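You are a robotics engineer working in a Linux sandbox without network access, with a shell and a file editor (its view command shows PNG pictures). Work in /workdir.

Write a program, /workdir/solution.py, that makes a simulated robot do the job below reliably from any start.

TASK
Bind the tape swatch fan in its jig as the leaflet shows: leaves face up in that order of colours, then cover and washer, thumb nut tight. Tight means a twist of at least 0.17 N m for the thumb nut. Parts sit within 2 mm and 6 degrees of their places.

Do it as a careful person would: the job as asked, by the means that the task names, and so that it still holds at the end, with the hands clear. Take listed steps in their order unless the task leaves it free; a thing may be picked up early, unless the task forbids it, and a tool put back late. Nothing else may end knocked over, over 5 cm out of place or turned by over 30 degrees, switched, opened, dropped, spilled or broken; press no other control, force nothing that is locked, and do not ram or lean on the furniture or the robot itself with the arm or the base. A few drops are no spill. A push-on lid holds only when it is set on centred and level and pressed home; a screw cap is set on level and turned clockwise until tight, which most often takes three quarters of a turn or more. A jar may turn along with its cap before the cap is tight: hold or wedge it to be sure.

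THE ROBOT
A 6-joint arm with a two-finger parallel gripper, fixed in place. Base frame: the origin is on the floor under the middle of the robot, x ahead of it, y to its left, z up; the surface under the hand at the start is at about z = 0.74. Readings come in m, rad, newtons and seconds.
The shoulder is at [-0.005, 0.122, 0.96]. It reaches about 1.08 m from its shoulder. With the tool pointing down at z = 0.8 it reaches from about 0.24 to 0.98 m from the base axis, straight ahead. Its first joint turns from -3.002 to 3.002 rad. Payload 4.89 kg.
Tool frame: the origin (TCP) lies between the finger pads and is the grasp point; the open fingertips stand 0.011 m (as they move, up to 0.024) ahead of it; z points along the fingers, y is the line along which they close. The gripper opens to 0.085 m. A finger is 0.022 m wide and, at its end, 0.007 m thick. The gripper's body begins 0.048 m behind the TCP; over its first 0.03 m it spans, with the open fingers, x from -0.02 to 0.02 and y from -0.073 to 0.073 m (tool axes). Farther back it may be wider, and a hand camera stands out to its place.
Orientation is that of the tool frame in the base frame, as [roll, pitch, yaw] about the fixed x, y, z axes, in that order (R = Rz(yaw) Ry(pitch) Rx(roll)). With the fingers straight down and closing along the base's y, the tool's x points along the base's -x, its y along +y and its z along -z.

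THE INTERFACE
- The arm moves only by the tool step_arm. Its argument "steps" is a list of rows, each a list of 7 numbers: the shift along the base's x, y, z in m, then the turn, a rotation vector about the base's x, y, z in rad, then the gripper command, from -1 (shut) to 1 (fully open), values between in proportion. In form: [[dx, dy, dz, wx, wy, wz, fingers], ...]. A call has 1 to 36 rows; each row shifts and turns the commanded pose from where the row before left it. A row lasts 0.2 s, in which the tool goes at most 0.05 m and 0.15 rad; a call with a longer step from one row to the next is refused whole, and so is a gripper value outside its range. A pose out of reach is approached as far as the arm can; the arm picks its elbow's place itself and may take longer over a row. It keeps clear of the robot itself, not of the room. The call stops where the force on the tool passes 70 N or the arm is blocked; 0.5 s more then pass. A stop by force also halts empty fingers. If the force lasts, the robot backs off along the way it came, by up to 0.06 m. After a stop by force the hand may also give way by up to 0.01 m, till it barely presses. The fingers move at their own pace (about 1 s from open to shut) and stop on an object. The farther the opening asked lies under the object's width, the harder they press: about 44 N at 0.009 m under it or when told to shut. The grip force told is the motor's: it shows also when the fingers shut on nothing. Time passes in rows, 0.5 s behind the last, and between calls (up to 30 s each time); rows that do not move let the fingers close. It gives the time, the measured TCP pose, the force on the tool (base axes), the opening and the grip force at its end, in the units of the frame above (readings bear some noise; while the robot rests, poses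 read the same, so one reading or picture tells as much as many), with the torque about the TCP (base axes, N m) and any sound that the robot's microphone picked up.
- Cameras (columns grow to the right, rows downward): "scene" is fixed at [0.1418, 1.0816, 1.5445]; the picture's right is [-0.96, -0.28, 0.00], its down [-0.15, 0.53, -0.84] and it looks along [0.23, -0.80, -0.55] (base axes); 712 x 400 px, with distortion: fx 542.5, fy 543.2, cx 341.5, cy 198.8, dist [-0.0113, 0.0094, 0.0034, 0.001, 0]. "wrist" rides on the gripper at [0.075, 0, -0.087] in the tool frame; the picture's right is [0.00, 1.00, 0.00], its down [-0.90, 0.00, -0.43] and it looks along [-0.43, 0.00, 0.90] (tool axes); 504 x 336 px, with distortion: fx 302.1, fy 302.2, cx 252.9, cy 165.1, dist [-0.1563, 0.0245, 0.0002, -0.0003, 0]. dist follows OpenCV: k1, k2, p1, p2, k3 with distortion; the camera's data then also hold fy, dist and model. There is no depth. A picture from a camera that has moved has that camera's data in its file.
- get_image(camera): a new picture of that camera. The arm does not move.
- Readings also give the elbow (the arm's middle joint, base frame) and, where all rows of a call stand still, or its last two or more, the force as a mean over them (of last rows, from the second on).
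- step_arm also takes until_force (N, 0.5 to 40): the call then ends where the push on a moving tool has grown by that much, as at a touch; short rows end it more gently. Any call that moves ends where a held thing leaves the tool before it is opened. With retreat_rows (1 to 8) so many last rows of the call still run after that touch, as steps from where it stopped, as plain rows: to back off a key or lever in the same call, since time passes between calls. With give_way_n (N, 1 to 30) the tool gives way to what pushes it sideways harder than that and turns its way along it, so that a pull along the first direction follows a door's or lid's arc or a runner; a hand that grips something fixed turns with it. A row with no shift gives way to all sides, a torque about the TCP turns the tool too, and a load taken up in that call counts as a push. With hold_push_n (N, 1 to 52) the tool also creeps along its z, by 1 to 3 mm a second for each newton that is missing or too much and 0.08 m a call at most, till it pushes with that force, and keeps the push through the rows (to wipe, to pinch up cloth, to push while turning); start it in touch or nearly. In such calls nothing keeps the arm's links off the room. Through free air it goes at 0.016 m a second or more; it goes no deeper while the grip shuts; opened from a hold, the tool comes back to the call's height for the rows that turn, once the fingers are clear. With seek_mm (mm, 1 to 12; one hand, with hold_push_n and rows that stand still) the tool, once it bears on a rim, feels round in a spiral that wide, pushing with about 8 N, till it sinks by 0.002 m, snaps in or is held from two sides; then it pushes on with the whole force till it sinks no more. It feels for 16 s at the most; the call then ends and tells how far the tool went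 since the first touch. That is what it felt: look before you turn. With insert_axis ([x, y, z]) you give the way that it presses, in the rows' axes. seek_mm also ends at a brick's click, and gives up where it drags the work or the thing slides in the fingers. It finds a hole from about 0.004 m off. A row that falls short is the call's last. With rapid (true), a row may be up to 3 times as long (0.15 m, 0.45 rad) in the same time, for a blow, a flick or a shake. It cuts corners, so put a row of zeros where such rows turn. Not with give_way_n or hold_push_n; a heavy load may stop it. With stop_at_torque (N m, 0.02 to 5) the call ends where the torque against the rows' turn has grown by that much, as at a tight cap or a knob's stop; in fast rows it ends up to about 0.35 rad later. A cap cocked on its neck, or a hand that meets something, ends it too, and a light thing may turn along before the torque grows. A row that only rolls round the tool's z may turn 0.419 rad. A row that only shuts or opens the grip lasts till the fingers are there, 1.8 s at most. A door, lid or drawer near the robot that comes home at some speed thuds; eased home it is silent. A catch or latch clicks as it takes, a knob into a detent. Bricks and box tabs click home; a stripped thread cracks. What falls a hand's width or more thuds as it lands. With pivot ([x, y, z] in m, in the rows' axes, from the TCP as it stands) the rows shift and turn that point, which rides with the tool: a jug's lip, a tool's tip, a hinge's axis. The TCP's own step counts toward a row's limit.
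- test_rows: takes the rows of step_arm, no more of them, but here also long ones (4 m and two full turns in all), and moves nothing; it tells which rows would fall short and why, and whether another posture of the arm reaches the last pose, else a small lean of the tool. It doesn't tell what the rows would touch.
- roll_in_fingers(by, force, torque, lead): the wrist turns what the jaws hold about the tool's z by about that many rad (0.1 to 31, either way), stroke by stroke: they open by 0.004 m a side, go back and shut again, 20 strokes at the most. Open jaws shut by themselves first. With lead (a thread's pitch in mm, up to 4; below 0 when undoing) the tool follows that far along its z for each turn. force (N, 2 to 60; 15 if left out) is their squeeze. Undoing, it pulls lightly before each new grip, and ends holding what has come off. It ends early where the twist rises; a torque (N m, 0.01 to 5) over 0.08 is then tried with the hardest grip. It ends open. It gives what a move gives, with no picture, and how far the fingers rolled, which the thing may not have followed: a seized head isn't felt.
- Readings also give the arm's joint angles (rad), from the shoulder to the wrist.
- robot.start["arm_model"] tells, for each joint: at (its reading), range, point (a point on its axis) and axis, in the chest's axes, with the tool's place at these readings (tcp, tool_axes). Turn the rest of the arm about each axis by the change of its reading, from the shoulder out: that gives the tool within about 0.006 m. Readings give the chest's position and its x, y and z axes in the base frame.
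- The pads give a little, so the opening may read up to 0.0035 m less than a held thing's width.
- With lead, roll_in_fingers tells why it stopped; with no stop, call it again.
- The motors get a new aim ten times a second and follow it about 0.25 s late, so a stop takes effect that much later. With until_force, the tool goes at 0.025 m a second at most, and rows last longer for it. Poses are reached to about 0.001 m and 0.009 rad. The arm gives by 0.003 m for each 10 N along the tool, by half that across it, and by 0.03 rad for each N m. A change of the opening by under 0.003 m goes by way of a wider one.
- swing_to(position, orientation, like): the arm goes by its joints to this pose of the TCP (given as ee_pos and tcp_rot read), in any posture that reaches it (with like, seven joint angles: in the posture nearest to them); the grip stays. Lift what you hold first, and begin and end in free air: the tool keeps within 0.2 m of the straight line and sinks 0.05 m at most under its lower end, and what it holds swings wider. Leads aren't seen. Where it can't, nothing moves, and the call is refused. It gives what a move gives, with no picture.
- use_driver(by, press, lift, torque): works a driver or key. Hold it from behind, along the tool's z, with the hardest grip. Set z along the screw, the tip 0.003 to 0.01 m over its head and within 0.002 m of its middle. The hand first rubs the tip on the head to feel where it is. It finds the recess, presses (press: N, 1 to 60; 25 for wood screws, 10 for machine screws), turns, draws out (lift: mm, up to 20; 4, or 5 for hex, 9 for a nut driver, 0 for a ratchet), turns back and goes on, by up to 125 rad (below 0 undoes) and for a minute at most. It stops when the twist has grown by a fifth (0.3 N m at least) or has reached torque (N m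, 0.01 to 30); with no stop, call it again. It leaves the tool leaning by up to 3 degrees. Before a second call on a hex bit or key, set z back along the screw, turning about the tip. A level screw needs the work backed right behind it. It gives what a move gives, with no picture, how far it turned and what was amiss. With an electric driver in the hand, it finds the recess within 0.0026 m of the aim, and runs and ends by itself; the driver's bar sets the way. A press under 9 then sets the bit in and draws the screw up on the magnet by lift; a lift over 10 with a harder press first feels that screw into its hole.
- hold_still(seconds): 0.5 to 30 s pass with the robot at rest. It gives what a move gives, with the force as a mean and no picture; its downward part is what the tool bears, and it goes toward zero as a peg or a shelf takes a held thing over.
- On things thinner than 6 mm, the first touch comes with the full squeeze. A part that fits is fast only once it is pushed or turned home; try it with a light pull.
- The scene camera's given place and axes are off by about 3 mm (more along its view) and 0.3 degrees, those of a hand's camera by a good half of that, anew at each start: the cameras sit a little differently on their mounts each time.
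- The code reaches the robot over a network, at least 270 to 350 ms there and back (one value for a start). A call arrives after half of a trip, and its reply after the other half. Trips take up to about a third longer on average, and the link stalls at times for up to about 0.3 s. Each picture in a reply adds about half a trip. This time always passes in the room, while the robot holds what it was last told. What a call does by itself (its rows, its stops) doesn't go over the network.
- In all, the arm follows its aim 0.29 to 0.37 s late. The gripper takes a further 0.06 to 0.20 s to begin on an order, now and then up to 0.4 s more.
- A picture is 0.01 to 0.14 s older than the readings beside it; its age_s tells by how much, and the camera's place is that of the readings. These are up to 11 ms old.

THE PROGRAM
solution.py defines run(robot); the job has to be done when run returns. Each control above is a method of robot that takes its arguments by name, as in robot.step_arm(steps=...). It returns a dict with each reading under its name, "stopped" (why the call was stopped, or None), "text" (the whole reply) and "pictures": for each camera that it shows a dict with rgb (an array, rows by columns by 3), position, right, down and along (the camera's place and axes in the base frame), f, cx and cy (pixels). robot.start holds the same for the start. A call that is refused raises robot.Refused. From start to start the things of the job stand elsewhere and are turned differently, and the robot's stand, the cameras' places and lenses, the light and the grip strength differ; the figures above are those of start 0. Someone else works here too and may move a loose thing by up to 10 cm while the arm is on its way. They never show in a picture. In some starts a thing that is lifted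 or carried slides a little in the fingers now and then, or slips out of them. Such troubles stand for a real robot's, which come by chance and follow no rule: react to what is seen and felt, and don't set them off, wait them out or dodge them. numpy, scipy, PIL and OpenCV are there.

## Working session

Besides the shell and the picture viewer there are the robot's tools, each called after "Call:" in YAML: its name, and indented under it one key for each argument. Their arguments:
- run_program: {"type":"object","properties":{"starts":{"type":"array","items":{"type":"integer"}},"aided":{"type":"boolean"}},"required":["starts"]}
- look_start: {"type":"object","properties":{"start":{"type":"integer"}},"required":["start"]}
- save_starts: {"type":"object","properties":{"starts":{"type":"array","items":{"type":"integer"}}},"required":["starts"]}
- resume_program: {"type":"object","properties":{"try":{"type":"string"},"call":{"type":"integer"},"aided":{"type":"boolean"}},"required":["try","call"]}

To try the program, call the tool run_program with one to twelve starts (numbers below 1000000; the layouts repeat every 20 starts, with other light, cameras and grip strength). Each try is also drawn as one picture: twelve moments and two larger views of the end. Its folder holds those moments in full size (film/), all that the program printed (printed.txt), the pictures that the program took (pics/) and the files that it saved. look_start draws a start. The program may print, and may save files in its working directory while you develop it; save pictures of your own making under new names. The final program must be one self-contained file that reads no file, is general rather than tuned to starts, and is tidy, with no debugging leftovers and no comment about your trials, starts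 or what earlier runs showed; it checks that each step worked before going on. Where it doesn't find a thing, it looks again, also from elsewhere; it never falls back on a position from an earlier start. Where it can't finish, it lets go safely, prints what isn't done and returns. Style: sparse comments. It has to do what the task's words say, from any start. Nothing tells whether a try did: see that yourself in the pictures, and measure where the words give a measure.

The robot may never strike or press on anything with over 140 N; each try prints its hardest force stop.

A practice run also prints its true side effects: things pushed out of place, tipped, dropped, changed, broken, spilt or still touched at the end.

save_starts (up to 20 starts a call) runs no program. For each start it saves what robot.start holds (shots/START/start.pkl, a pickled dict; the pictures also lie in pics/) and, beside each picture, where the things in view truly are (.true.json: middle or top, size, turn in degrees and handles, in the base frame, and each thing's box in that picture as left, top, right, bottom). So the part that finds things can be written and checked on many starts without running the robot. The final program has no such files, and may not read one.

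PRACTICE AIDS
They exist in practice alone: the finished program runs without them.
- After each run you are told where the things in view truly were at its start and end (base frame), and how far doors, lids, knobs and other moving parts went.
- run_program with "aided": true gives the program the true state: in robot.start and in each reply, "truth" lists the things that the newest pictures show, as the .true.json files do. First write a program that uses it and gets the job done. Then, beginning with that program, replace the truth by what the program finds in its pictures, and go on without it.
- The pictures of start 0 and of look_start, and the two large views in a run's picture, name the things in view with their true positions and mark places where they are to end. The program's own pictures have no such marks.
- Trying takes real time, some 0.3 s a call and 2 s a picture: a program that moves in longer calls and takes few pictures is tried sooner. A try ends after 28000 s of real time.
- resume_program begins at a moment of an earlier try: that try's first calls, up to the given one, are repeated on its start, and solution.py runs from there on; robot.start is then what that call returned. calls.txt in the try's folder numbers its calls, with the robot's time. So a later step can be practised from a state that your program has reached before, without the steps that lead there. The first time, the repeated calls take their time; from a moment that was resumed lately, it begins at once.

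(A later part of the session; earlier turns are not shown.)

Call:
run_program:
  starts: [88813,107,88,93,79,84]
  aided: true

```text
start 88813: the program ran to its end; ended at 860 s after 376 calls; force stops 0; side effects: none; picture: runs/035_start88813/film.png
truly, at the start (base frame, m): swatch leaf middle [0.699, -0.43, 0.753], turned -92.0 degrees; swatch leaf middle [0.554, -0.007, 0.753], turned -72.0 degrees; swatch leaf middle [0.772, -0.427, 0.753], turned -88.0 degrees; swatch leaf middle [0.622, 0.018, 0.753], turned -74.0 degrees; swatch leaf middle [0.48, -0.43, 0.753], turned -90.0 degrees; swatch leaf middle [0.691, 0.044, 0.753], turned -70.0 degrees; swatch leaf middle [0.553, -0.427, 0.753], turned -92.0 degrees; swatch leaf middle [0.483, -0.025, 0.753], turned -72.0 degrees; swatch leaf middle [0.626, -0.433, 0.753], turned -88.0 degrees; front cover middle [0.762, 0.061, 0.754], turned -72.0 degrees; nylon washer middle [0.525, -0.185, 0.763], turned 69.0 degrees; thumb nut middle [0.437, -0.411, 0.746], turned -88.0 degrees; drying rest middle [0.624, 0.014, 0.746], turned -72.0 degrees
truly, at the end (base frame, m): swatch leaf middle [0.659, -0.195, 0.756], turned -90.0 degrees; swatch leaf middle [0.658, -0.195, 0.759], turned -90.0 degrees; swatch leaf middle [0.659, -0.195, 0.762], turned -90.0 degrees; swatch leaf middle [0.659, -0.195, 0.765], turned -90.0 degrees; swatch leaf middle [0.659, -0.195, 0.768], turned -90.0 degrees; swatch leaf middle [0.658, -0.195, 0.771], turned -90.0 degrees; swatch leaf middle [0.659, -0.195, 0.774], turned -90.0 degrees; swatch leaf middle [0.659, -0.195, 0.777], turned -90.0 degrees; swatch leaf middle [0.659, -0.195, 0.78], turned -90.0 degrees; front cover middle [0.658,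 -0.195, 0.784], turned -90.0 degrees; thumb nut middle [0.658, -0.141, 0.794], turned -95.0 degrees; back board middle [0.658, -0.195, 0.772], turned -90.0 degrees; drying rest middle [0.624, 0.014, 0.746], turned -72.0 degrees; peg block middle [0.514, -0.214, 0.753], turned -111.0 degrees; leaflet middle [0.923, -0.205, 0.873], turned -91.0 degrees; drying rest middle [0.626, -0.435, 0.746], turned -90.0 degrees
The swatch fan is bound.
clock 860.3 real 2001 calls 376 pictures 57

start 107: the program ran to its end; ended at 907 s after 392 calls; force stops 0; side effects: none; picture: runs/035_start107/film.png
truly, at the start (base frame, m): swatch leaf middle [0.532, -0.33, 0.753], turned -108.0 degrees; swatch leaf middle [0.393, 0.214, 0.753], turned -85.0 degrees; swatch leaf middle [0.603, -0.347, 0.753], turned -104.0 degrees; swatch leaf middle [0.465, 0.223, 0.753], turned -87.0 degrees; swatch leaf middle [0.321, -0.27, 0.753], turned -106.0 degrees; swatch leaf middle [0.538, 0.232, 0.753], turned -83.0 degrees; swatch leaf middle [0.392, -0.287, 0.753], turned -108.0 degrees; swatch leaf middle [0.319, 0.214, 0.753], turned -85.0 degrees; swatch leaf middle [0.461, -0.313, 0.753], turned -104.0 degrees; front cover middle [0.611, 0.232, 0.754], turned -85.0 degrees; nylon washer middle [0.341, 0.024, 0.763], turned 92.0 degrees; thumb nut middle [0.622, -0.107, 0.746], turned 110.0 degrees; back board middle [0.508, -0.045, 0.772], turned -90.0 degrees; leaflet middle [0.777, -0.038, 0.873], turned -89.0 degrees; peg block middle [0.342, -0.008, 0.753], turned -88.0 degrees; drying rest middle [0.465, 0.218, 0.746], turned -85.0 degrees
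truly, at the end (base frame, m): swatch leaf middle [0.508, -0.046, 0.756], turned -90.0 degrees; swatch leaf middle [0.508, -0.046, 0.759], turned -90.0 degrees; swatch leaf middle [0.508, -0.045, 0.762], turned -89.0 degrees; swatch leaf middle [0.508, -0.045, 0.765], turned -90.0 degrees; swatch leaf middle [0.508, -0.045, 0.768], turned -90.0 degrees; swatch leaf middle [0.508, -0.045, 0.771], turned -89.0 degrees; swatch leaf middle [0.508, -0.045, 0.774], turned -89.0 degrees; swatch leaf middle [0.508, -0.046, 0.777], turned -90.0 degrees; swatch leaf middle [0.508, -0.045, 0.78], turned -90.0 degrees; front cover middle [0.508, -0.046, 0.784], turned -90.0 degrees; thumb nut middle [0.508, 0.008, 0.794], turned 85.0 degrees; back board middle [0.508, -0.046, 0.772], turned -90.0 degrees; peg block middle [0.342, -0.008, 0.753], turned -88.0 degrees; drying rest middle [0.465, 0.218, 0.746], turned -85.0 degrees; leaflet middle [0.777, -0.038, 0.873], turned -89.0 degrees; drying rest middle [0.46, -0.315, 0.746], turned -106.0 degrees
The swatch fan is bound.
clock 907.3 real 1959 calls 392 pictures 57

start 88: the program ran to its end; ended at 928 s after 391 calls; force stops 0; side effects: none; picture: runs/035_start88/film.png
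truly, at the start (base frame, m): swatch leaf middle [0.631, -0.411, 0.753], turned -96.0 degrees; swatch leaf middle [0.489, 0.057, 0.753], turned -90.0 degrees; swatch leaf middle [0.704, -0.413, 0.753], turned -92.0 degrees; swatch leaf middle [0.562, 0.06, 0.753], turned -92.0 degrees; swatch leaf middle [0.412, -0.396, 0.753], turned -94.0 degrees; swatch leaf middle [0.635, 0.062, 0.753], turned -88.0 degrees; swatch leaf middle [0.485, -0.398, 0.753], turned -96.0 degrees; swatch leaf middle [0.416, 0.064, 0.753], turned -90.0 degrees; swatch leaf middle [0.558, -0.409, 0.753], turned -92.0 degrees; front cover middle [0.708, 0.056, 0.754], turned -90.0 degrees; nylon washer middle [0.497, -0.094, 0.763], turned 63.0 degrees; thumb nut middle [0.735, -0.242, 0.746], turned -88.0 degrees; drying rest middle [0.558, -0.411, 0.746], turned -94.0 degrees; peg block middle [0.483, -0.123, 0.753], turned -117.0 degrees
truly, at the end (base frame, m): swatch leaf middle [0.608, -0.196, 0.756], turned -90.0 degrees; swatch leaf middle [0.608, -0.196, 0.759], turned -90.0 degrees; swatch leaf middle [0.609, -0.195, 0.762], turned -90.0 degrees; swatch leaf middle [0.609, -0.195, 0.765], turned -90.0 degrees; swatch leaf middle [0.609, -0.195, 0.768], turned -90.0 degrees; swatch leaf middle [0.609, -0.195, 0.771], turned -90.0 degrees; swatch leaf middle [0.608, -0.195, 0.774], turned -90.0 degrees; swatch leaf middle [0.609, -0.195, 0.777], turned -90.0 degrees; swatch leaf middle [0.608, -0.195, 0.78], turned -90.0 degrees; front cover middle [0.608, -0.195, 0.784], turned -90.0 degrees; thumb nut middle [0.608, -0.141, 0.794], turned -167.0 degrees; back board middle [0.608, -0.195, 0.772], turned -90.0 degrees; peg block middle [0.483, -0.123, 0.753], turned -117.0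 degrees; drying rest middle [0.562, 0.055, 0.746], turned -90.0 degrees; leaflet middle [0.867, -0.171, 0.873], turned -90.0 degrees; drying rest middle [0.558, -0.411, 0.746], turned -94.0 degrees
The swatch fan is bound.
clock 927.6 real 1915 calls 391 pictures 57

start 93: the program ran to its end; ended at 945 s after 385 calls; force stops 0; side effects: none; picture: runs/035_start93/film.png
truly, at the start (base frame, m): swatch leaf middle [0.699, -0.43, 0.753], turned -92.0 degrees; swatch leaf middle [0.554, -0.007, 0.753], turned -72.0 degrees; swatch leaf middle [0.772, -0.427, 0.753], turned -88.0 degrees; swatch leaf middle [0.622, 0.018, 0.753], turned -74.0 degrees; swatch leaf middle [0.48, -0.43, 0.753], turned -90.0 degrees; swatch leaf middle [0.691, 0.044, 0.753], turned -70.0 degrees; swatch leaf middle [0.553, -0.427, 0.753], turned -92.0 degrees; swatch leaf middle [0.483, -0.025, 0.753], turned -72.0 degrees; swatch leaf middle [0.626, -0.433, 0.753], turned -88.0 degrees; front cover middle [0.762, 0.061, 0.754], turned -72.0 degrees; nylon washer middle [0.525, -0.185, 0.763], turned 69.0 degrees; thumb nut middle [0.437, -0.411, 0.746], turned -88.0 degrees
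truly, at the end (base frame, m): swatch leaf middle [0.659, -0.195, 0.756], turned -90.0 degrees; swatch leaf middle [0.659, -0.195, 0.759], turned -90.0 degrees; swatch leaf middle [0.659, -0.194, 0.762], turned -90.0 degrees; swatch leaf middle [0.659, -0.194, 0.765], turned -90.0 degrees; swatch leaf middle [0.659, -0.195, 0.768], turned -90.0 degrees; swatch leaf middle [0.659, -0.195, 0.771], turned -90.0 degrees; swatch leaf middle [0.659, -0.194, 0.774], turned -90.0 degrees; swatch leaf middle [0.659, -0.195, 0.777], turned -90.0 degrees; swatch leaf middle [0.659, -0.195, 0.78], turned -90.0 degrees; front cover middle [0.659, -0.195, 0.784], turned -90.0 degrees; thumb nut middle [0.659, -0.141, 0.794], turned -107.0 degrees; back board middle [0.659, -0.195, 0.772], turned -90.0 degrees; drying rest middle [0.624, 0.014, 0.746], turned -72.0 degrees; peg block middle [0.515, -0.214, 0.753], turned -111.0 degrees; leaflet middle [0.923, -0.205, 0.873], turned -91.0 degrees; drying rest middle [0.626, -0.435, 0.746], turned -90.0 degrees
The swatch fan is bound.
clock 944.6 real 2130 calls 385 pictures 57

start 79: the program ran to its end; ended at 913 s after 381 calls; force stops 0; side effects: none; picture: runs/035_start79/film.png
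truly, at the start (base frame, m): swatch leaf middle [0.673, -0.314, 0.753], turned -92.0 degrees; swatch leaf middle [0.444, 0.218, 0.753], turned -95.0 degrees; swatch leaf middle [0.746, -0.31, 0.753], turned -88.0 degrees; swatch leaf middle [0.517, 0.215, 0.753], turned -97.0 degrees; swatch leaf middle [0.454, -0.314, 0.753], turned -90.0 degrees; swatch leaf middle [0.59, 0.212, 0.753], turned -93.0 degrees; swatch leaf middle [0.527, -0.311, 0.753], turned -92.0 degrees; swatch leaf middle [0.372, 0.23, 0.753], turned -95.0 degrees; swatch leaf middle [0.6, -0.317, 0.753], turned -88.0 degrees; front cover middle [0.662, 0.201, 0.754], turned -95.0 degrees; nylon washer middle [0.377, 0.005, 0.763], turned 110.0 degrees; thumb nut middle [0.654, -0.173, 0.746], turned 170.0 degrees; leaflet middle [0.827, 0.014, 0.873], turned -92.0 degrees; back board middle [0.558, -0.045, 0.772], turned -90.0 degrees; drying rest middle [0.517, 0.21, 0.746], turned -95.0 degrees; peg block middle [0.388, -0.025, 0.753], turned -70.0 degrees
truly, at the end (base frame, m): swatch leaf middle [0.558, -0.045, 0.756], turned -90.0 degrees; swatch leaf middle [0.558, -0.045, 0.759], turned -90.0 degrees; swatch leaf middle [0.559, -0.045, 0.762], turned -90.0 degrees; swatch leaf middle [0.558, -0.045, 0.765], turned -90.0 degrees; swatch leaf middle [0.558, -0.044, 0.768], turned -90.0 degrees; swatch leaf middle [0.559, -0.044, 0.771], turned -90.0 degrees; swatch leaf middle [0.558, -0.044, 0.774], turned -90.0 degrees; swatch leaf middle [0.559, -0.044, 0.777], turned -90.0 degrees; swatch leaf middle [0.559, -0.044, 0.78], turned -90.0 degrees; front cover middle [0.559, -0.044, 0.784], turned -90.0 degrees; thumb nut middle [0.558, 0.01, 0.794], turned 138.0 degrees; back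 board middle [0.558, -0.044, 0.772], turned -90.0 degrees; peg block middle [0.388, -0.025, 0.753], turned -70.0 degrees; drying rest middle [0.517, 0.21, 0.746], turned -95.0 degrees; leaflet middle [0.827, 0.014, 0.873], turned -92.0 degrees; drying rest middle [0.6, -0.319, 0.746], turned -90.0 degrees
The swatch fan is bound.
clock 912.4 real 2039 calls 381 pictures 57

start 84: the program ran to its end; ended at 858 s after 352 calls; force stops 0; side effects: none; picture: runs/035_start84/film.png
truly, at the start (base frame, m): swatch leaf middle [0.725, -0.405, 0.753], turned -94.0 degrees; swatch leaf middle [0.595, 0.097, 0.753], turned -102.0 degrees; swatch leaf middle [0.798, -0.405, 0.753], turned -90.0 degrees; swatch leaf middle [0.667, 0.086, 0.753], turned -104.0 degrees; swatch leaf middle [0.506, -0.397, 0.753], turned -92.0 degrees; swatch leaf middle [0.739, 0.074, 0.753], turned -100.0 degrees; swatch leaf middle [0.579, -0.397, 0.753], turned -94.0 degrees; swatch leaf middle [0.525, 0.118, 0.753], turned -102.0 degrees; swatch leaf middle [0.652, -0.406, 0.753], turned -90.0 degrees; front cover middle [0.81, 0.053, 0.754], turned -102.0 degrees; nylon washer middle [0.619, -0.105, 0.763], turned 88.0 degrees; thumb nut middle [0.532, -0.179, 0.746], turned -108.0 degrees; peg block middle [0.618, -0.137, 0.753], turned -92.0 degrees; back board middle [0.708, -0.195, 0.772], turned -90.0 degrees; drying rest middle [0.652, -0.408, 0.746], turned -92.0 degrees; drying rest middle [0.666, 0.081, 0.746], turned -102.0 degrees
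truly, at the end (base frame, m): swatch leaf middle [0.708, -0.195, 0.756], turned -90.0 degrees; swatch leaf middle [0.708, -0.195, 0.759], turned -90.0 degrees; swatch leaf middle [0.708, -0.194, 0.762], turned -90.0 degrees; swatch leaf middle [0.708, -0.194, 0.765], turned -90.0 degrees; swatch leaf middle [0.708, -0.195, 0.768], turned -89.0 degrees; swatch leaf middle [0.708, -0.195, 0.771], turned -89.0 degrees; swatch leaf middle [0.708, -0.195, 0.774], turned -89.0 degrees; swatch leaf middle [0.708, -0.194, 0.777], turned -90.0 degrees; swatch leaf middle [0.708, -0.194, 0.78], turned -90.0 degrees; front cover middle [0.708, -0.195, 0.784], turned -90.0 degrees; thumb nut middle [0.708, -0.141, 0.794], turned -130.0 degrees; back board middle [0.708, -0.195, 0.772], turned -90.0 degrees; peg block middle [0.618, -0.137, 0.753], turned -92.0 degrees; leaflet middle [0.97, -0.162, 0.873], turned -92.0 degrees; drying rest middle [0.666, 0.081, 0.746], turned -102.0 degrees; drying rest middle [0.652, -0.408, 0.746], turned -92.0 degrees
The swatch fan is bound.
clock 858.0 real 1954 calls 352 pictures 57
```

```bash
cd /workdir && cat mk.sh && ls && wc -l src/* && cat x7.py x5.py | head -120
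```

```text
#!/bin/bash
cd /workdir; cat src/[1-8]*.py > core.py; if [ "$1" = final ]; then cp core.py solution.py; else cat core.py src/9*.py > solution.py 2>/dev/null; fi; true
acc.pkl
ba0.py
base.py
base2.py
cmpreg.py
core.py
core_v1.py
ds.pkl
ds.py
dv.py
e1.py
e10.py
e11.py
e12.py
e13.py
e14.py
e15.py
e16.py
e2.py
e3.py
e4.py
e5.py
e6.py
e7.py
e8.py
e9.py
ed.py
ex.py
final_v1.py
geo.py
heads.pkl
m10.py
m2.npy
m6.npy
m9.py
mk.sh
mont.py
pics
reg.py
reg_core_darknoise.pkl
reg_core_noise.pkl
reg_core_plain.pkl
reg_core_v1_plain.pkl
res.py
rp.py
runs
sh.sh
shots
show.py
solution.py
src
src_bak1
src_bak2
st.py
start0
t1.py
t10.py
t11.py
t12.py
t13.py
t14.py
t15.py
t16.py
t17.py
t18.py
t19.py
t2.py
t20.py
t21.py
t22.py
t23.py
t24.py
t25.py
t26.py
t27.py
t28.py
t3.py
t4.py
t5.py
t6.py
t7.py
t8.py
t9.py
v
x1.py
x2.py
x3.py
x4.py
x5.py
x6.py
x7.py
x8.py
x9.py
  154 src/10_head.py
  551 src/20_view.py
   93 src/30_arm.py
  103 src/40_bench.py
  432 src/50_job.py
  116 src/90_dev.py
 1449 total
class _Done(Exception): pass
def _do(s):
    arm, bench = s.arm, s.bench
    s.get_bearings(); rng = np.random.default_rng(int(arm.reading["ee_pos"][0] * 1e5))
    s.mount("cover")
    def truth(name):
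        r = arm.robot.r.get_image(camera="scene")
        return [(t["centre"], t["tilt"]) for t in r["truth"] if t["name"].endswith(name)]
    def fake_start(*a): raise _Done
    s.start_nut = fake_start; real_thread = s.thread; s.thread = fake_start
    def recover(what, name):
        t = truth(name); n = arm.robot.calls
        try: s.mount(name)
        except _Done: print(what, t, "->", truth(name), arm.robot.calls - n)
    def drop(name, pitch):
        goal = frame([bench.jig[0, 3] + rng.uniform(-0.12, 0.03), bench.jig[1, 3] + rng.uniform(-0.1, 0.1), HOVER - 0.005], rng.uniform(1.2, 2.0), pitch=pitch)
        s.travel(goal); arm.grip(width(name) + 10 * MM); arm.move(arm.hand, rest=10); arm.grip(0.0)
        try: s.check_hold()
        except Setback: pass
    recover("start", "nut")
    for k in range(3):
        try:
            if k == 0: s.turn_over(False); what = "upended"
            else: drop("nut", 0.6 * (k < 2)); what = "dropped"
            recover(what, "nut")
        except Setback as e: print("setback", e); recover("again", "nut")
    s.set_down()
    recover("start", "washer")
    for k in range(2):
        drop("washer", 0.0); recover("dropped", "washer")
    real_thread("washer"); s.let_go(); print("seated", s.is_seated("washer"))
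Job.do = _do
class _Done(Exception): pass
def _do(s):
    arm, bench = s.arm, s.bench
    s.get_bearings(); rng = np.random.default_rng(int(arm.reading["ee_pos"][0] * 1e5))
    s.mount("cover")
    def truth():
        r = arm.robot.r.get_image(camera="scene")
        return [(t["centre"], t["tilt"]) for t in r["truth"] if t["name"] == "thumb nut"]
    def fake_start(): raise _Done
    s.start_nut = fake_start
    def recover(what):
        t = truth(); n = arm.robot.calls
        try: s.mount("nut")
        except _Done: print(what, t, "->", truth(), arm.robot.calls - n)
    recover("start")
    for k in range(5):
        try:
            if k == 0:
                s.turn_over(False); what = "upended"
            else:
                goal = frame([bench.jig[0, 3] + rng.uniform(-0.12, 0.03), bench.jig[1, 3] + rng.uniform(-0.1, 0.1), HOVER - 0.005], rng.uniform(1.2, 2.0), pitch=0.0 if k > 2 else 0.6)
                s.travel(goal); arm.grip(width("nut") + 10 * MM); arm.move(arm.hand, rest=10); arm.grip(0.0)
                try: s.check_hold()
                except Setback: pass
                what = "dropped"
            recover(what)
        except Setback as e: print("setback", e); recover("again")
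    s.set_down()
Job.do = _do
```

```bash
cd /workdir && cat src/10_head.py src/30_arm.py src/40_bench.py
```

```text
"""Binds the tape swatch fan: leaves in the leaflet's order, cover, washer, thumb nut."""
import contextlib
from functools import cached_property

import cv2
import numpy as np
from scipy import ndimage
from scipy.optimize import least_squares, linear_sum_assignment
from scipy.spatial.transform import Rotation

MM = 1e-3
DEG = np.pi / 180
UP = np.array([0.0, 0.0, 1.0])
WORK_AREA = np.array([[0.22, -0.70], [1.02, 0.50]])
TABLE = 0.74
HOVER = TABLE + 0.10
SURVEY_HEIGHT = TABLE + 0.34

# The hand's frame is the tool's with z up, so that a hand pointing down is level.
TOOL_IN_HAND = np.diag([1.0, -1.0, -1.0, 1.0])
SHOULDER, FIRST_AXIS = np.array([-0.005, 0.122]), np.array([0.06, 0.0, 0.0])
NEAREST_UPRIGHT, WRIST_HEIGHT = 0.288, 0.26
LENS, LENS_AXIS = np.array([0.075, 0, 0.087]), np.array([-0.43, 0, -0.90])
WIDE, PROBE_GAP, FINGER_WIDTH, FINGER_THICKNESS = 85 * MM, 12 * MM, 22 * MM, 7 * MM
# Spheres (x, y, z, radius) that enclose the fingers, gripper body, camera and wrist.
HAND_SPHERES = np.array([[0, -30, -8, 18], [0, 30, -8, 18], [0, -45, 25, 25], [0, 45, 25, 25],
                         [0, -50, 62, 30], [0, 50, 62, 30], [78, 0, 100, 38], [0, 0, 150, 62],
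                         [0, 0, 240, 80]]) * MM

# Part frames have their origin in the middle of the top face; a leaf's x points to its hole.
LEAF_LENGTH, LEAF_WIDTH, LEAF_CORNER = 140 * MM, 45 * MM, 7 * MM
HOLE_X, HOLE_RADIUS = 54.1 * MM, 3.5 * MM
THICKNESS = {"cover": 4 * MM, "washer": 2 * MM, "nut": 12 * MM}
DISC_RADIUS = {"washer": 11 * MM, "nut": 12.2 * MM}
BORE_RADIUS = {"washer": 3.6 * MM, "nut": 3.0 * MM}
GRIP_DEPTH = {"washer": 6 * MM, "nut": 9 * MM}
SEARCH = np.array([[0, 0], [0, 0], [0.8, 0], [-0.8, 0], [0, 0.8], [0, -0.8], [1.5, 0], [-1.5, 0]]) * MM
CHAMFER = {"washer": 0.5 * MM, "nut": 1.5 * MM}
DISC_SLACK = [4 * MM, 4 * MM, 8 * MM, 20 * DEG, 20 * DEG, 1e-4]
STANDING_SLACK = [12 * MM, 4 * MM, 4 * MM, 15 * DEG, 5 * DEG, 1e-4]
THREAD_LENGTH, PITCH_MM = 5 * MM, 0.8
TWISTS = (0.24, 0.24, 0.24, 0.24, 0.21, 0.21, 0.19, 0.19)  # weak fingers slip before the higher ones
LEAN, PINCH_LEAN = 40 * DEG, 15 * DEG

# The jig's frame lies on the back board's top face, x towards the post.
BOARD_HEIGHT, PLATE_HEIGHT = 14.3 * MM, 8 * MM
POST_HEIGHT, POST_RADIUS = 42.7 * MM, 2.5 * MM
SCREWS = np.array([[x, y, -5.8] for x in (-90, 90) for y in (-35, 35)]) * MM
PINS = np.array([[-50, y, 35.7] for y in (-26, 26)]) * MM
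RAIL_X, RAIL_HEIGHT, RACK_PITCH = 44 * MM, 12 * MM, 73 * MM

LEAFLET_WIDTH, LEAFLET_HEIGHT, LEAFLET_DEPTH, LEAFLET_SLOPE = 0.42, 0.265, 0.195, 62 * DEG
FIRST_PANEL, PANEL_PITCH = np.array([0.231, 0.162, 0]), np.array([0.086, 0.081, 0])

# Colours as (log R/G, log B/G) after white balance. With BLACK added to the levels, they hold in any light.
BLACK = 11
COLOURS = {
    "red": (0.95, -0.12), "orange": (0.62, -0.81), "yellow": (0.21, -1.14),
    "green": (-0.49, -0.66), "teal": (-0.79, -0.05), "blue": (-0.32, 0.52),
    "purple": (0.30, 0.55), "pink": (0.51, 0.11), "brown": (0.34, -0.32),
}
WOOD, WOOD_LIGHT = np.array([0.21, -0.41]), 135
SHADES = {**COLOURS, "board": (0.33, -0.34), "nut": (0.24, -0.92), "cover": (0, 0), "washer": (0, 0)}


class Unfinished(Exception):
    """The job cannot be carried on."""


class Setback(Exception):
    """A step did not work and may be tried afresh."""


def thickness(name):
    return THICKNESS.get(name, 3 * MM)


def width(name):
    return 2 * DISC_RADIUS[name] if name in DISC_RADIUS else LEAF_WIDTH


def hole_of(name):
    return np.array([0.0 if name in DISC_RADIUS else HOLE_X, 0, -thickness(name) / 2])


def frame(position=(0, 0, 0), yaw=0.0, pitch=0.0, roll=0.0):
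    pose = np.eye(4)
    pose[:3, :3] = Rotation.from_euler("xyz", [roll, pitch, yaw]).as_matrix()
    pose[:3, 3] = position
    return pose


def nudged(pose, change):
    """The pose shifted and turned along its own axes."""
    step = np.eye(4)
    step[:3, :3] = Rotation.from_rotvec(change[3:]).as_matrix()
    step[:3, 3] = change[:3]
    return pose @ step


def raised(pose, height):
    return frame(height * UP) @ pose


def at_height(pose, z):
    return raised(pose, z - pose[2, 3])


def carry(pose, points):
    return np.asarray(points, float) @ pose[:3, :3].T + pose[:3, 3]


def local(pose, points):
    return (np.asarray(points, float) - pose[:3, 3]) @ pose[:3, :3]


def apart(pose, other):
    """The level distance between two poses."""
    return np.linalg.norm(pose[:2, 3] - other[:2, 3])


def heading(pose):
    return np.arctan2(pose[1, 0], pose[0, 0])


def tilt(pose):
    return np.arccos(min(1.0, abs(pose[2, 2])))


def on_its_side(pose):
    return tilt(pose) > 60 * DEG


def wrap(angle):
    return (angle + np.pi) % (2 * np.pi) - np.pi


def patch(x_range, y_range, step, z=0.0):
    """A grid of points over a rectangle, as rows by columns by 3."""
    x, y = np.meshgrid(np.arange(x_range[0], x_range[1] + step / 2, step),
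                       np.arange(y_range[0], y_range[1] + step / 2, step))
    return np.stack([x, y, np.full_like(x, z)], axis=-1)


def box(x_range, y_range, z_range):
    return np.array([[x, y, z] for x in x_range for y in y_range for z in z_range])


def finger_reach(gap):
    """How far the fingertips stand ahead of the TCP."""
    return np.interp(gap, [0.021, 0.025, 0.045, 0.0575, 0.068, 0.085],
                     [0.024, 0.0237, 0.022, 0.0195, 0.017, 0.011])




class Arm:
    """Moves the hand by poses and keeps the newest readings."""

    def __init__(self, robot):
        self.robot, self.reading = robot, robot.start
        self.camera = Camera()
        self.opening = WIDE

    @property
    def hand(self):
        return frame(self.reading["ee_pos"], *self.reading["tcp_rot"][::-1]) @ TOOL_IN_HAND

    @property
    def gap(self):
        return self.reading["finger_gap"]

    def look(self):
        picture = self.robot.get_image(camera="wrist")["pictures"]["wrist"]
        return View(picture, self.camera, self.hand @ TOOL_IN_HAND, self.gap)

    @staticmethod
    def _bearing(pose):
        x, y = carry(pose, 0.25 * UP)[:2] - SHOULDER
        return np.arctan2(y, x)

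    def _coordinates(self, pose, near=None):
        """Position, yaw, pitch and roll, with the yaw counted within the wrist's range."""
        roll, pitch, yaw = Rotation.from_matrix(pose[:3, :3]).as_euler("xyz")
        if near is not None:
            return np.r_[pose[:3, 3], near + wrap(yaw - near), pitch, roll]
        middle = self._bearing(pose) + np.pi
        return np.r_[pose[:3, 3], middle + np.clip(wrap(yaw - middle), -3.0, 3.0), pitch, roll]

    def _run(self, rows, **options):
        grip = min(1.0, 2 * self.opening / WIDE - 1)
        for first in range(0, len(rows), 36):
            steps = [[*map(float, row), float(grip)] for row in rows[first:first + 36]]
            self.reading = self.robot.step_arm(steps=steps, **options)
            if self.reading["stopped"]:
                return False
        return True

    def move(self, *poses, stride=45 * MM, rest=0, **options):
        """Goes through the poses, stride a row. Tells whether it got through without a stop."""
        joints, last = self.reading["joint angles"], self.hand
        here, rows = self._coordinates(last, joints[0] + np.pi - joints[-1]), []
        for pose in poses:
            there = self._coordinates(pose)
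            count = max(np.linalg.norm(there[:3] - here[:3]) / stride, np.linalg.norm(there[3:] - here[3:]) / 0.13)
            for values in np.linspace(here, there, int(count) + 2)[1:]:
                step = frame(values[:3], *values[3:])
                turn = Rotation.from_matrix(step[:3, :3] @ last[:3, :3].T).as_rotvec()
                rows.append(np.r_[step[:3, 3] - last[:3, 3], turn])
                last = step
            here = there
        return self._run(rows + [np.zeros(6)] * rest, **options)

    def centre(self, point, target, tolerance):
        """Shifts the hand level till its point is over the target. Short steps allow for the joints' play."""
        for _ in range(6):
            miss = (target - carry(self.hand, point)) * [1, 1, 0]
            if np.linalg.norm(miss) < tolerance:
                return
            self._run([np.r_[miss - 0.4 * np.clip(miss, -1 * MM, 1 * MM), 0, 0, 0]])

    def lower(self, z, stride, force, **options):
        """Goes straight down to the height z. Tells whether it got there without a touch."""
        return self.move(at_height(self.hand, z), stride=stride, until_force=force, **options)

    def jiggle(self, sink):
        """Sinks that far while swaying to and fro along four lines."""
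        phase = np.arange(25) * 2 * np.pi / 6
        sway, depth = 1.5 * MM * np.sin(phase), sink * np.minimum(1, phase / np.pi)
        path = np.column_stack([sway * np.cos(phase / 8), sway * np.sin(phase / 8), -depth])
        self._run(list(np.pad(np.diff(path, axis=0), ((0, 0), (0, 3)))))

    def seek(self):
        """Feels round for the hole, pushing gently."""
        self._run([np.zeros(6)] * 4, hold_push_n=8, seek_mm=3)

    def rise(self, z):
        if self.hand[2, 3] < z - 1 * MM:
            self.move(at_height(self.hand, z), stride=20 * MM)

    def grip(self, opening):
        self.opening = opening
        self._run([np.zeros(6)])

    def roll(self, **options):
        self.reading = self.robot.roll_in_fingers(**options)
        self.opening = self.gap


def kept_off_base(pose):
    """The pose leaned outward as far as keeps the wrist above it clear of the robot's base."""
    outward = (pose[:3, 3] - FIRST_AXIS) * [1, 1, 0]
    distance = np.linalg.norm(outward)
    lean = max(0.0, NEAREST_UPRIGHT - distance) / WRIST_HEIGHT
    return nudged(pose, np.r_[0, 0, 0, lean * np.cross(UP, outward / distance) @ pose[:3, :3]])


class Bench:
    """Where things are, as last seen, and what room they leave for the hand."""

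    def __init__(self):
        self.jig = self.post = self.leaflet = None
        self.places, self.racked = {}, {}
        self.stack = []

    @property
    def stack_top(self):
        return self.jig[2, 3] + sum(map(thickness, self.stack))

    def seat(self, name):
        """The pose that the part is to have on top of the stack."""
        x, y = self.post[:2] - carry(self.jig, PINS.mean(axis=0))[:2]
        axis = frame([*self.post[:2], self.stack_top + thickness(name)], np.arctan2(y, x))
        return axis if name in DISC_RADIUS else axis @ frame((-HOLE_X, 0, 0))

    def floor(self, points, without=None):
        """The height of whatever is known to stand at the points."""
        blocks = [(at_height(self.jig, TABLE + PLATE_HEIGHT), 98 * MM, 43 * MM), (self.jig, 79 * MM, 31 * MM),
                  (at_height(self.jig, self.stack_top), LEAF_LENGTH / 2, LEAF_WIDTH / 2),
                  (frame(self.post), POST_RADIUS, POST_RADIUS)]
        blocks += [(self.jig @ frame(pin), POST_RADIUS, POST_RADIUS) for pin in PINS]
        blocks += [(at_height(pose @ frame((side * RAIL_X, 0, 0)), TABLE + RAIL_HEIGHT), 14 * MM, 38 * MM)
                   for pose in self.racked.values() for side in (-1, 1)]
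        blocks += [(pose, DISC_RADIUS.get(name, LEAF_LENGTH / 2), width(name) / 2)
                   for name, pose in self.places.items() if name != without and name not in self.stack]
        height = np.full(points.shape[:-1], TABLE)
        for pose, half_x, half_y in blocks:
            x, y, _ = np.moveaxis(local(frame(pose[:3, 3], heading(pose)), points), -1, 0)
            height = np.maximum(height, in_box(x, y, half_x, half_y) * pose[2, 3])
        return height

    def from_leaflet(self, points):
        """At least how far the points are from the standing leaflet."""
        x, y, z = np.moveaxis(local(self.leaflet, points), -1, 0)
        before = z * np.cos(LEAFLET_SLOPE) - x * np.sin(LEAFLET_SLOPE)
        return np.max([before, -x, np.abs(y) - LEAFLET_WIDTH / 2, z - LEAFLET_HEIGHT, x - LEAFLET_DEPTH], axis=0)

    def clearance(self, hand):
        return np.min(self.from_leaflet(carry(hand, HAND_SPHERES[:, :3])) - HAND_SPHERES[:, 3])

    def shows(self, view, pose):
        """Whether the view sees that place itself, and not the leaflet's pictures before it."""
        return self.from_leaflet(np.linspace(pose[:3, 3], view.pose[:3, 3], 80)).min() > 0

    def route(self, start, end):
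        """Poses that lead from start to end without brushing the leaflet."""
        def before_leaflet(pose):
            back = max(0.0, local(self.leaflet, pose[:3, 3])[0] + 0.13)
            return frame(-back * self.leaflet[:3, 0]) @ pose

        height = max(start[2, 3], end[2, 3])
        line = np.linspace(start[:3, 3], end[:3, 3], 30)
        lifted = [at_height(start, height)] if height > start[2, 3] + 0.02 else []
        if self.leaflet is None or self.from_leaflet(line).min() > 0.10:
            return [end] if start[2, 3] > HOVER - 0.02 else lifted + [end]
        return [before_leaflet(start), before_leaflet(end), end]

    def lies_flat(self, name, pose):
        """Whether it is the washer off its peg, which only the corners of the pads can pinch."""
        return name == "washer" and pose[2, 3] < max(TABLE + 18 * MM, self.floor(pose[:3, 3], name) + 5 * MM)

    def holds(self, name, pose):
        """Where the fingers may take the part: frames on its top face, each with a penalty."""
        if name not in DISC_RADIUS:
            level = pose if tilt(pose) > 5 * DEG else frame(pose[:3, 3], heading(pose))
            return [(kept_off_base(level @ frame((x, 0, 0))), abs(x) / 40) for x in np.arange(-24, 25, 6) * MM]
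        top = carry(pose, hole_of(name)) + thickness(name) / 2 * UP
        axis = pose[:3, 2] * (tilt(pose) > 15 * DEG)
        centres = [kept_off_base(frame(top, yaw)) for yaw in np.arange(30, 331, 15) * DEG]
        if self.lies_flat(name, pose):
            centres = [centre @ frame(pitch=-PINCH_LEAN) @ frame((9 * MM, 0, 0)) for centre in centres]
        return [(centre, 0.3 * MM * abs(wrap(heading(centre) - heading(self.jig)))
                 + 30 * MM * (abs(axis @ centre[:3, 1]) + abs(centre[2, 1]) + max(0.0, -centre[2, 0])))
                for centre in centres]

    def grasps(self, name, pose):
        """Ways to take the part, best first: the hand's pose when shut, its opening, and if room is scant."""
        half, ways = width(name) / 2, []
        wanted = GRIP_DEPTH.get(name, thickness(name) + 3.5 * MM)
        least, ample = min(wanted, thickness(name)), min(wanted, thickness(name) + 2 * MM)
        for centre, penalty in self.holds(name, pose):
            for spare in (7 * MM, 4 * MM):
                finger = patch((-FINGER_WIDTH / 2 - 2 * MM, FINGER_WIDTH / 2 + 2 * MM),
                               (half + 1 * MM, half + spare + FINGER_THICKNESS + 2 * MM), 1 * MM)
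                swept = carry(centre, np.concatenate([finger, -finger]))
                depth = min(wanted, np.min(swept[..., 2] - self.floor(swept, name)) - 0.5 * MM)
                hand = centre @ frame((finger_reach(2 * half) - max(depth, least)) * UP)
                cost = penalty - depth + (7 * MM - spare) / 3 + max(0.0, 10 * MM - self.clearance(hand))
                ways.append((cost, hand, 2 * (half + spare), depth < ample))
        return [way[1:] for way in sorted(ways, key=lambda way: way[0])]
```

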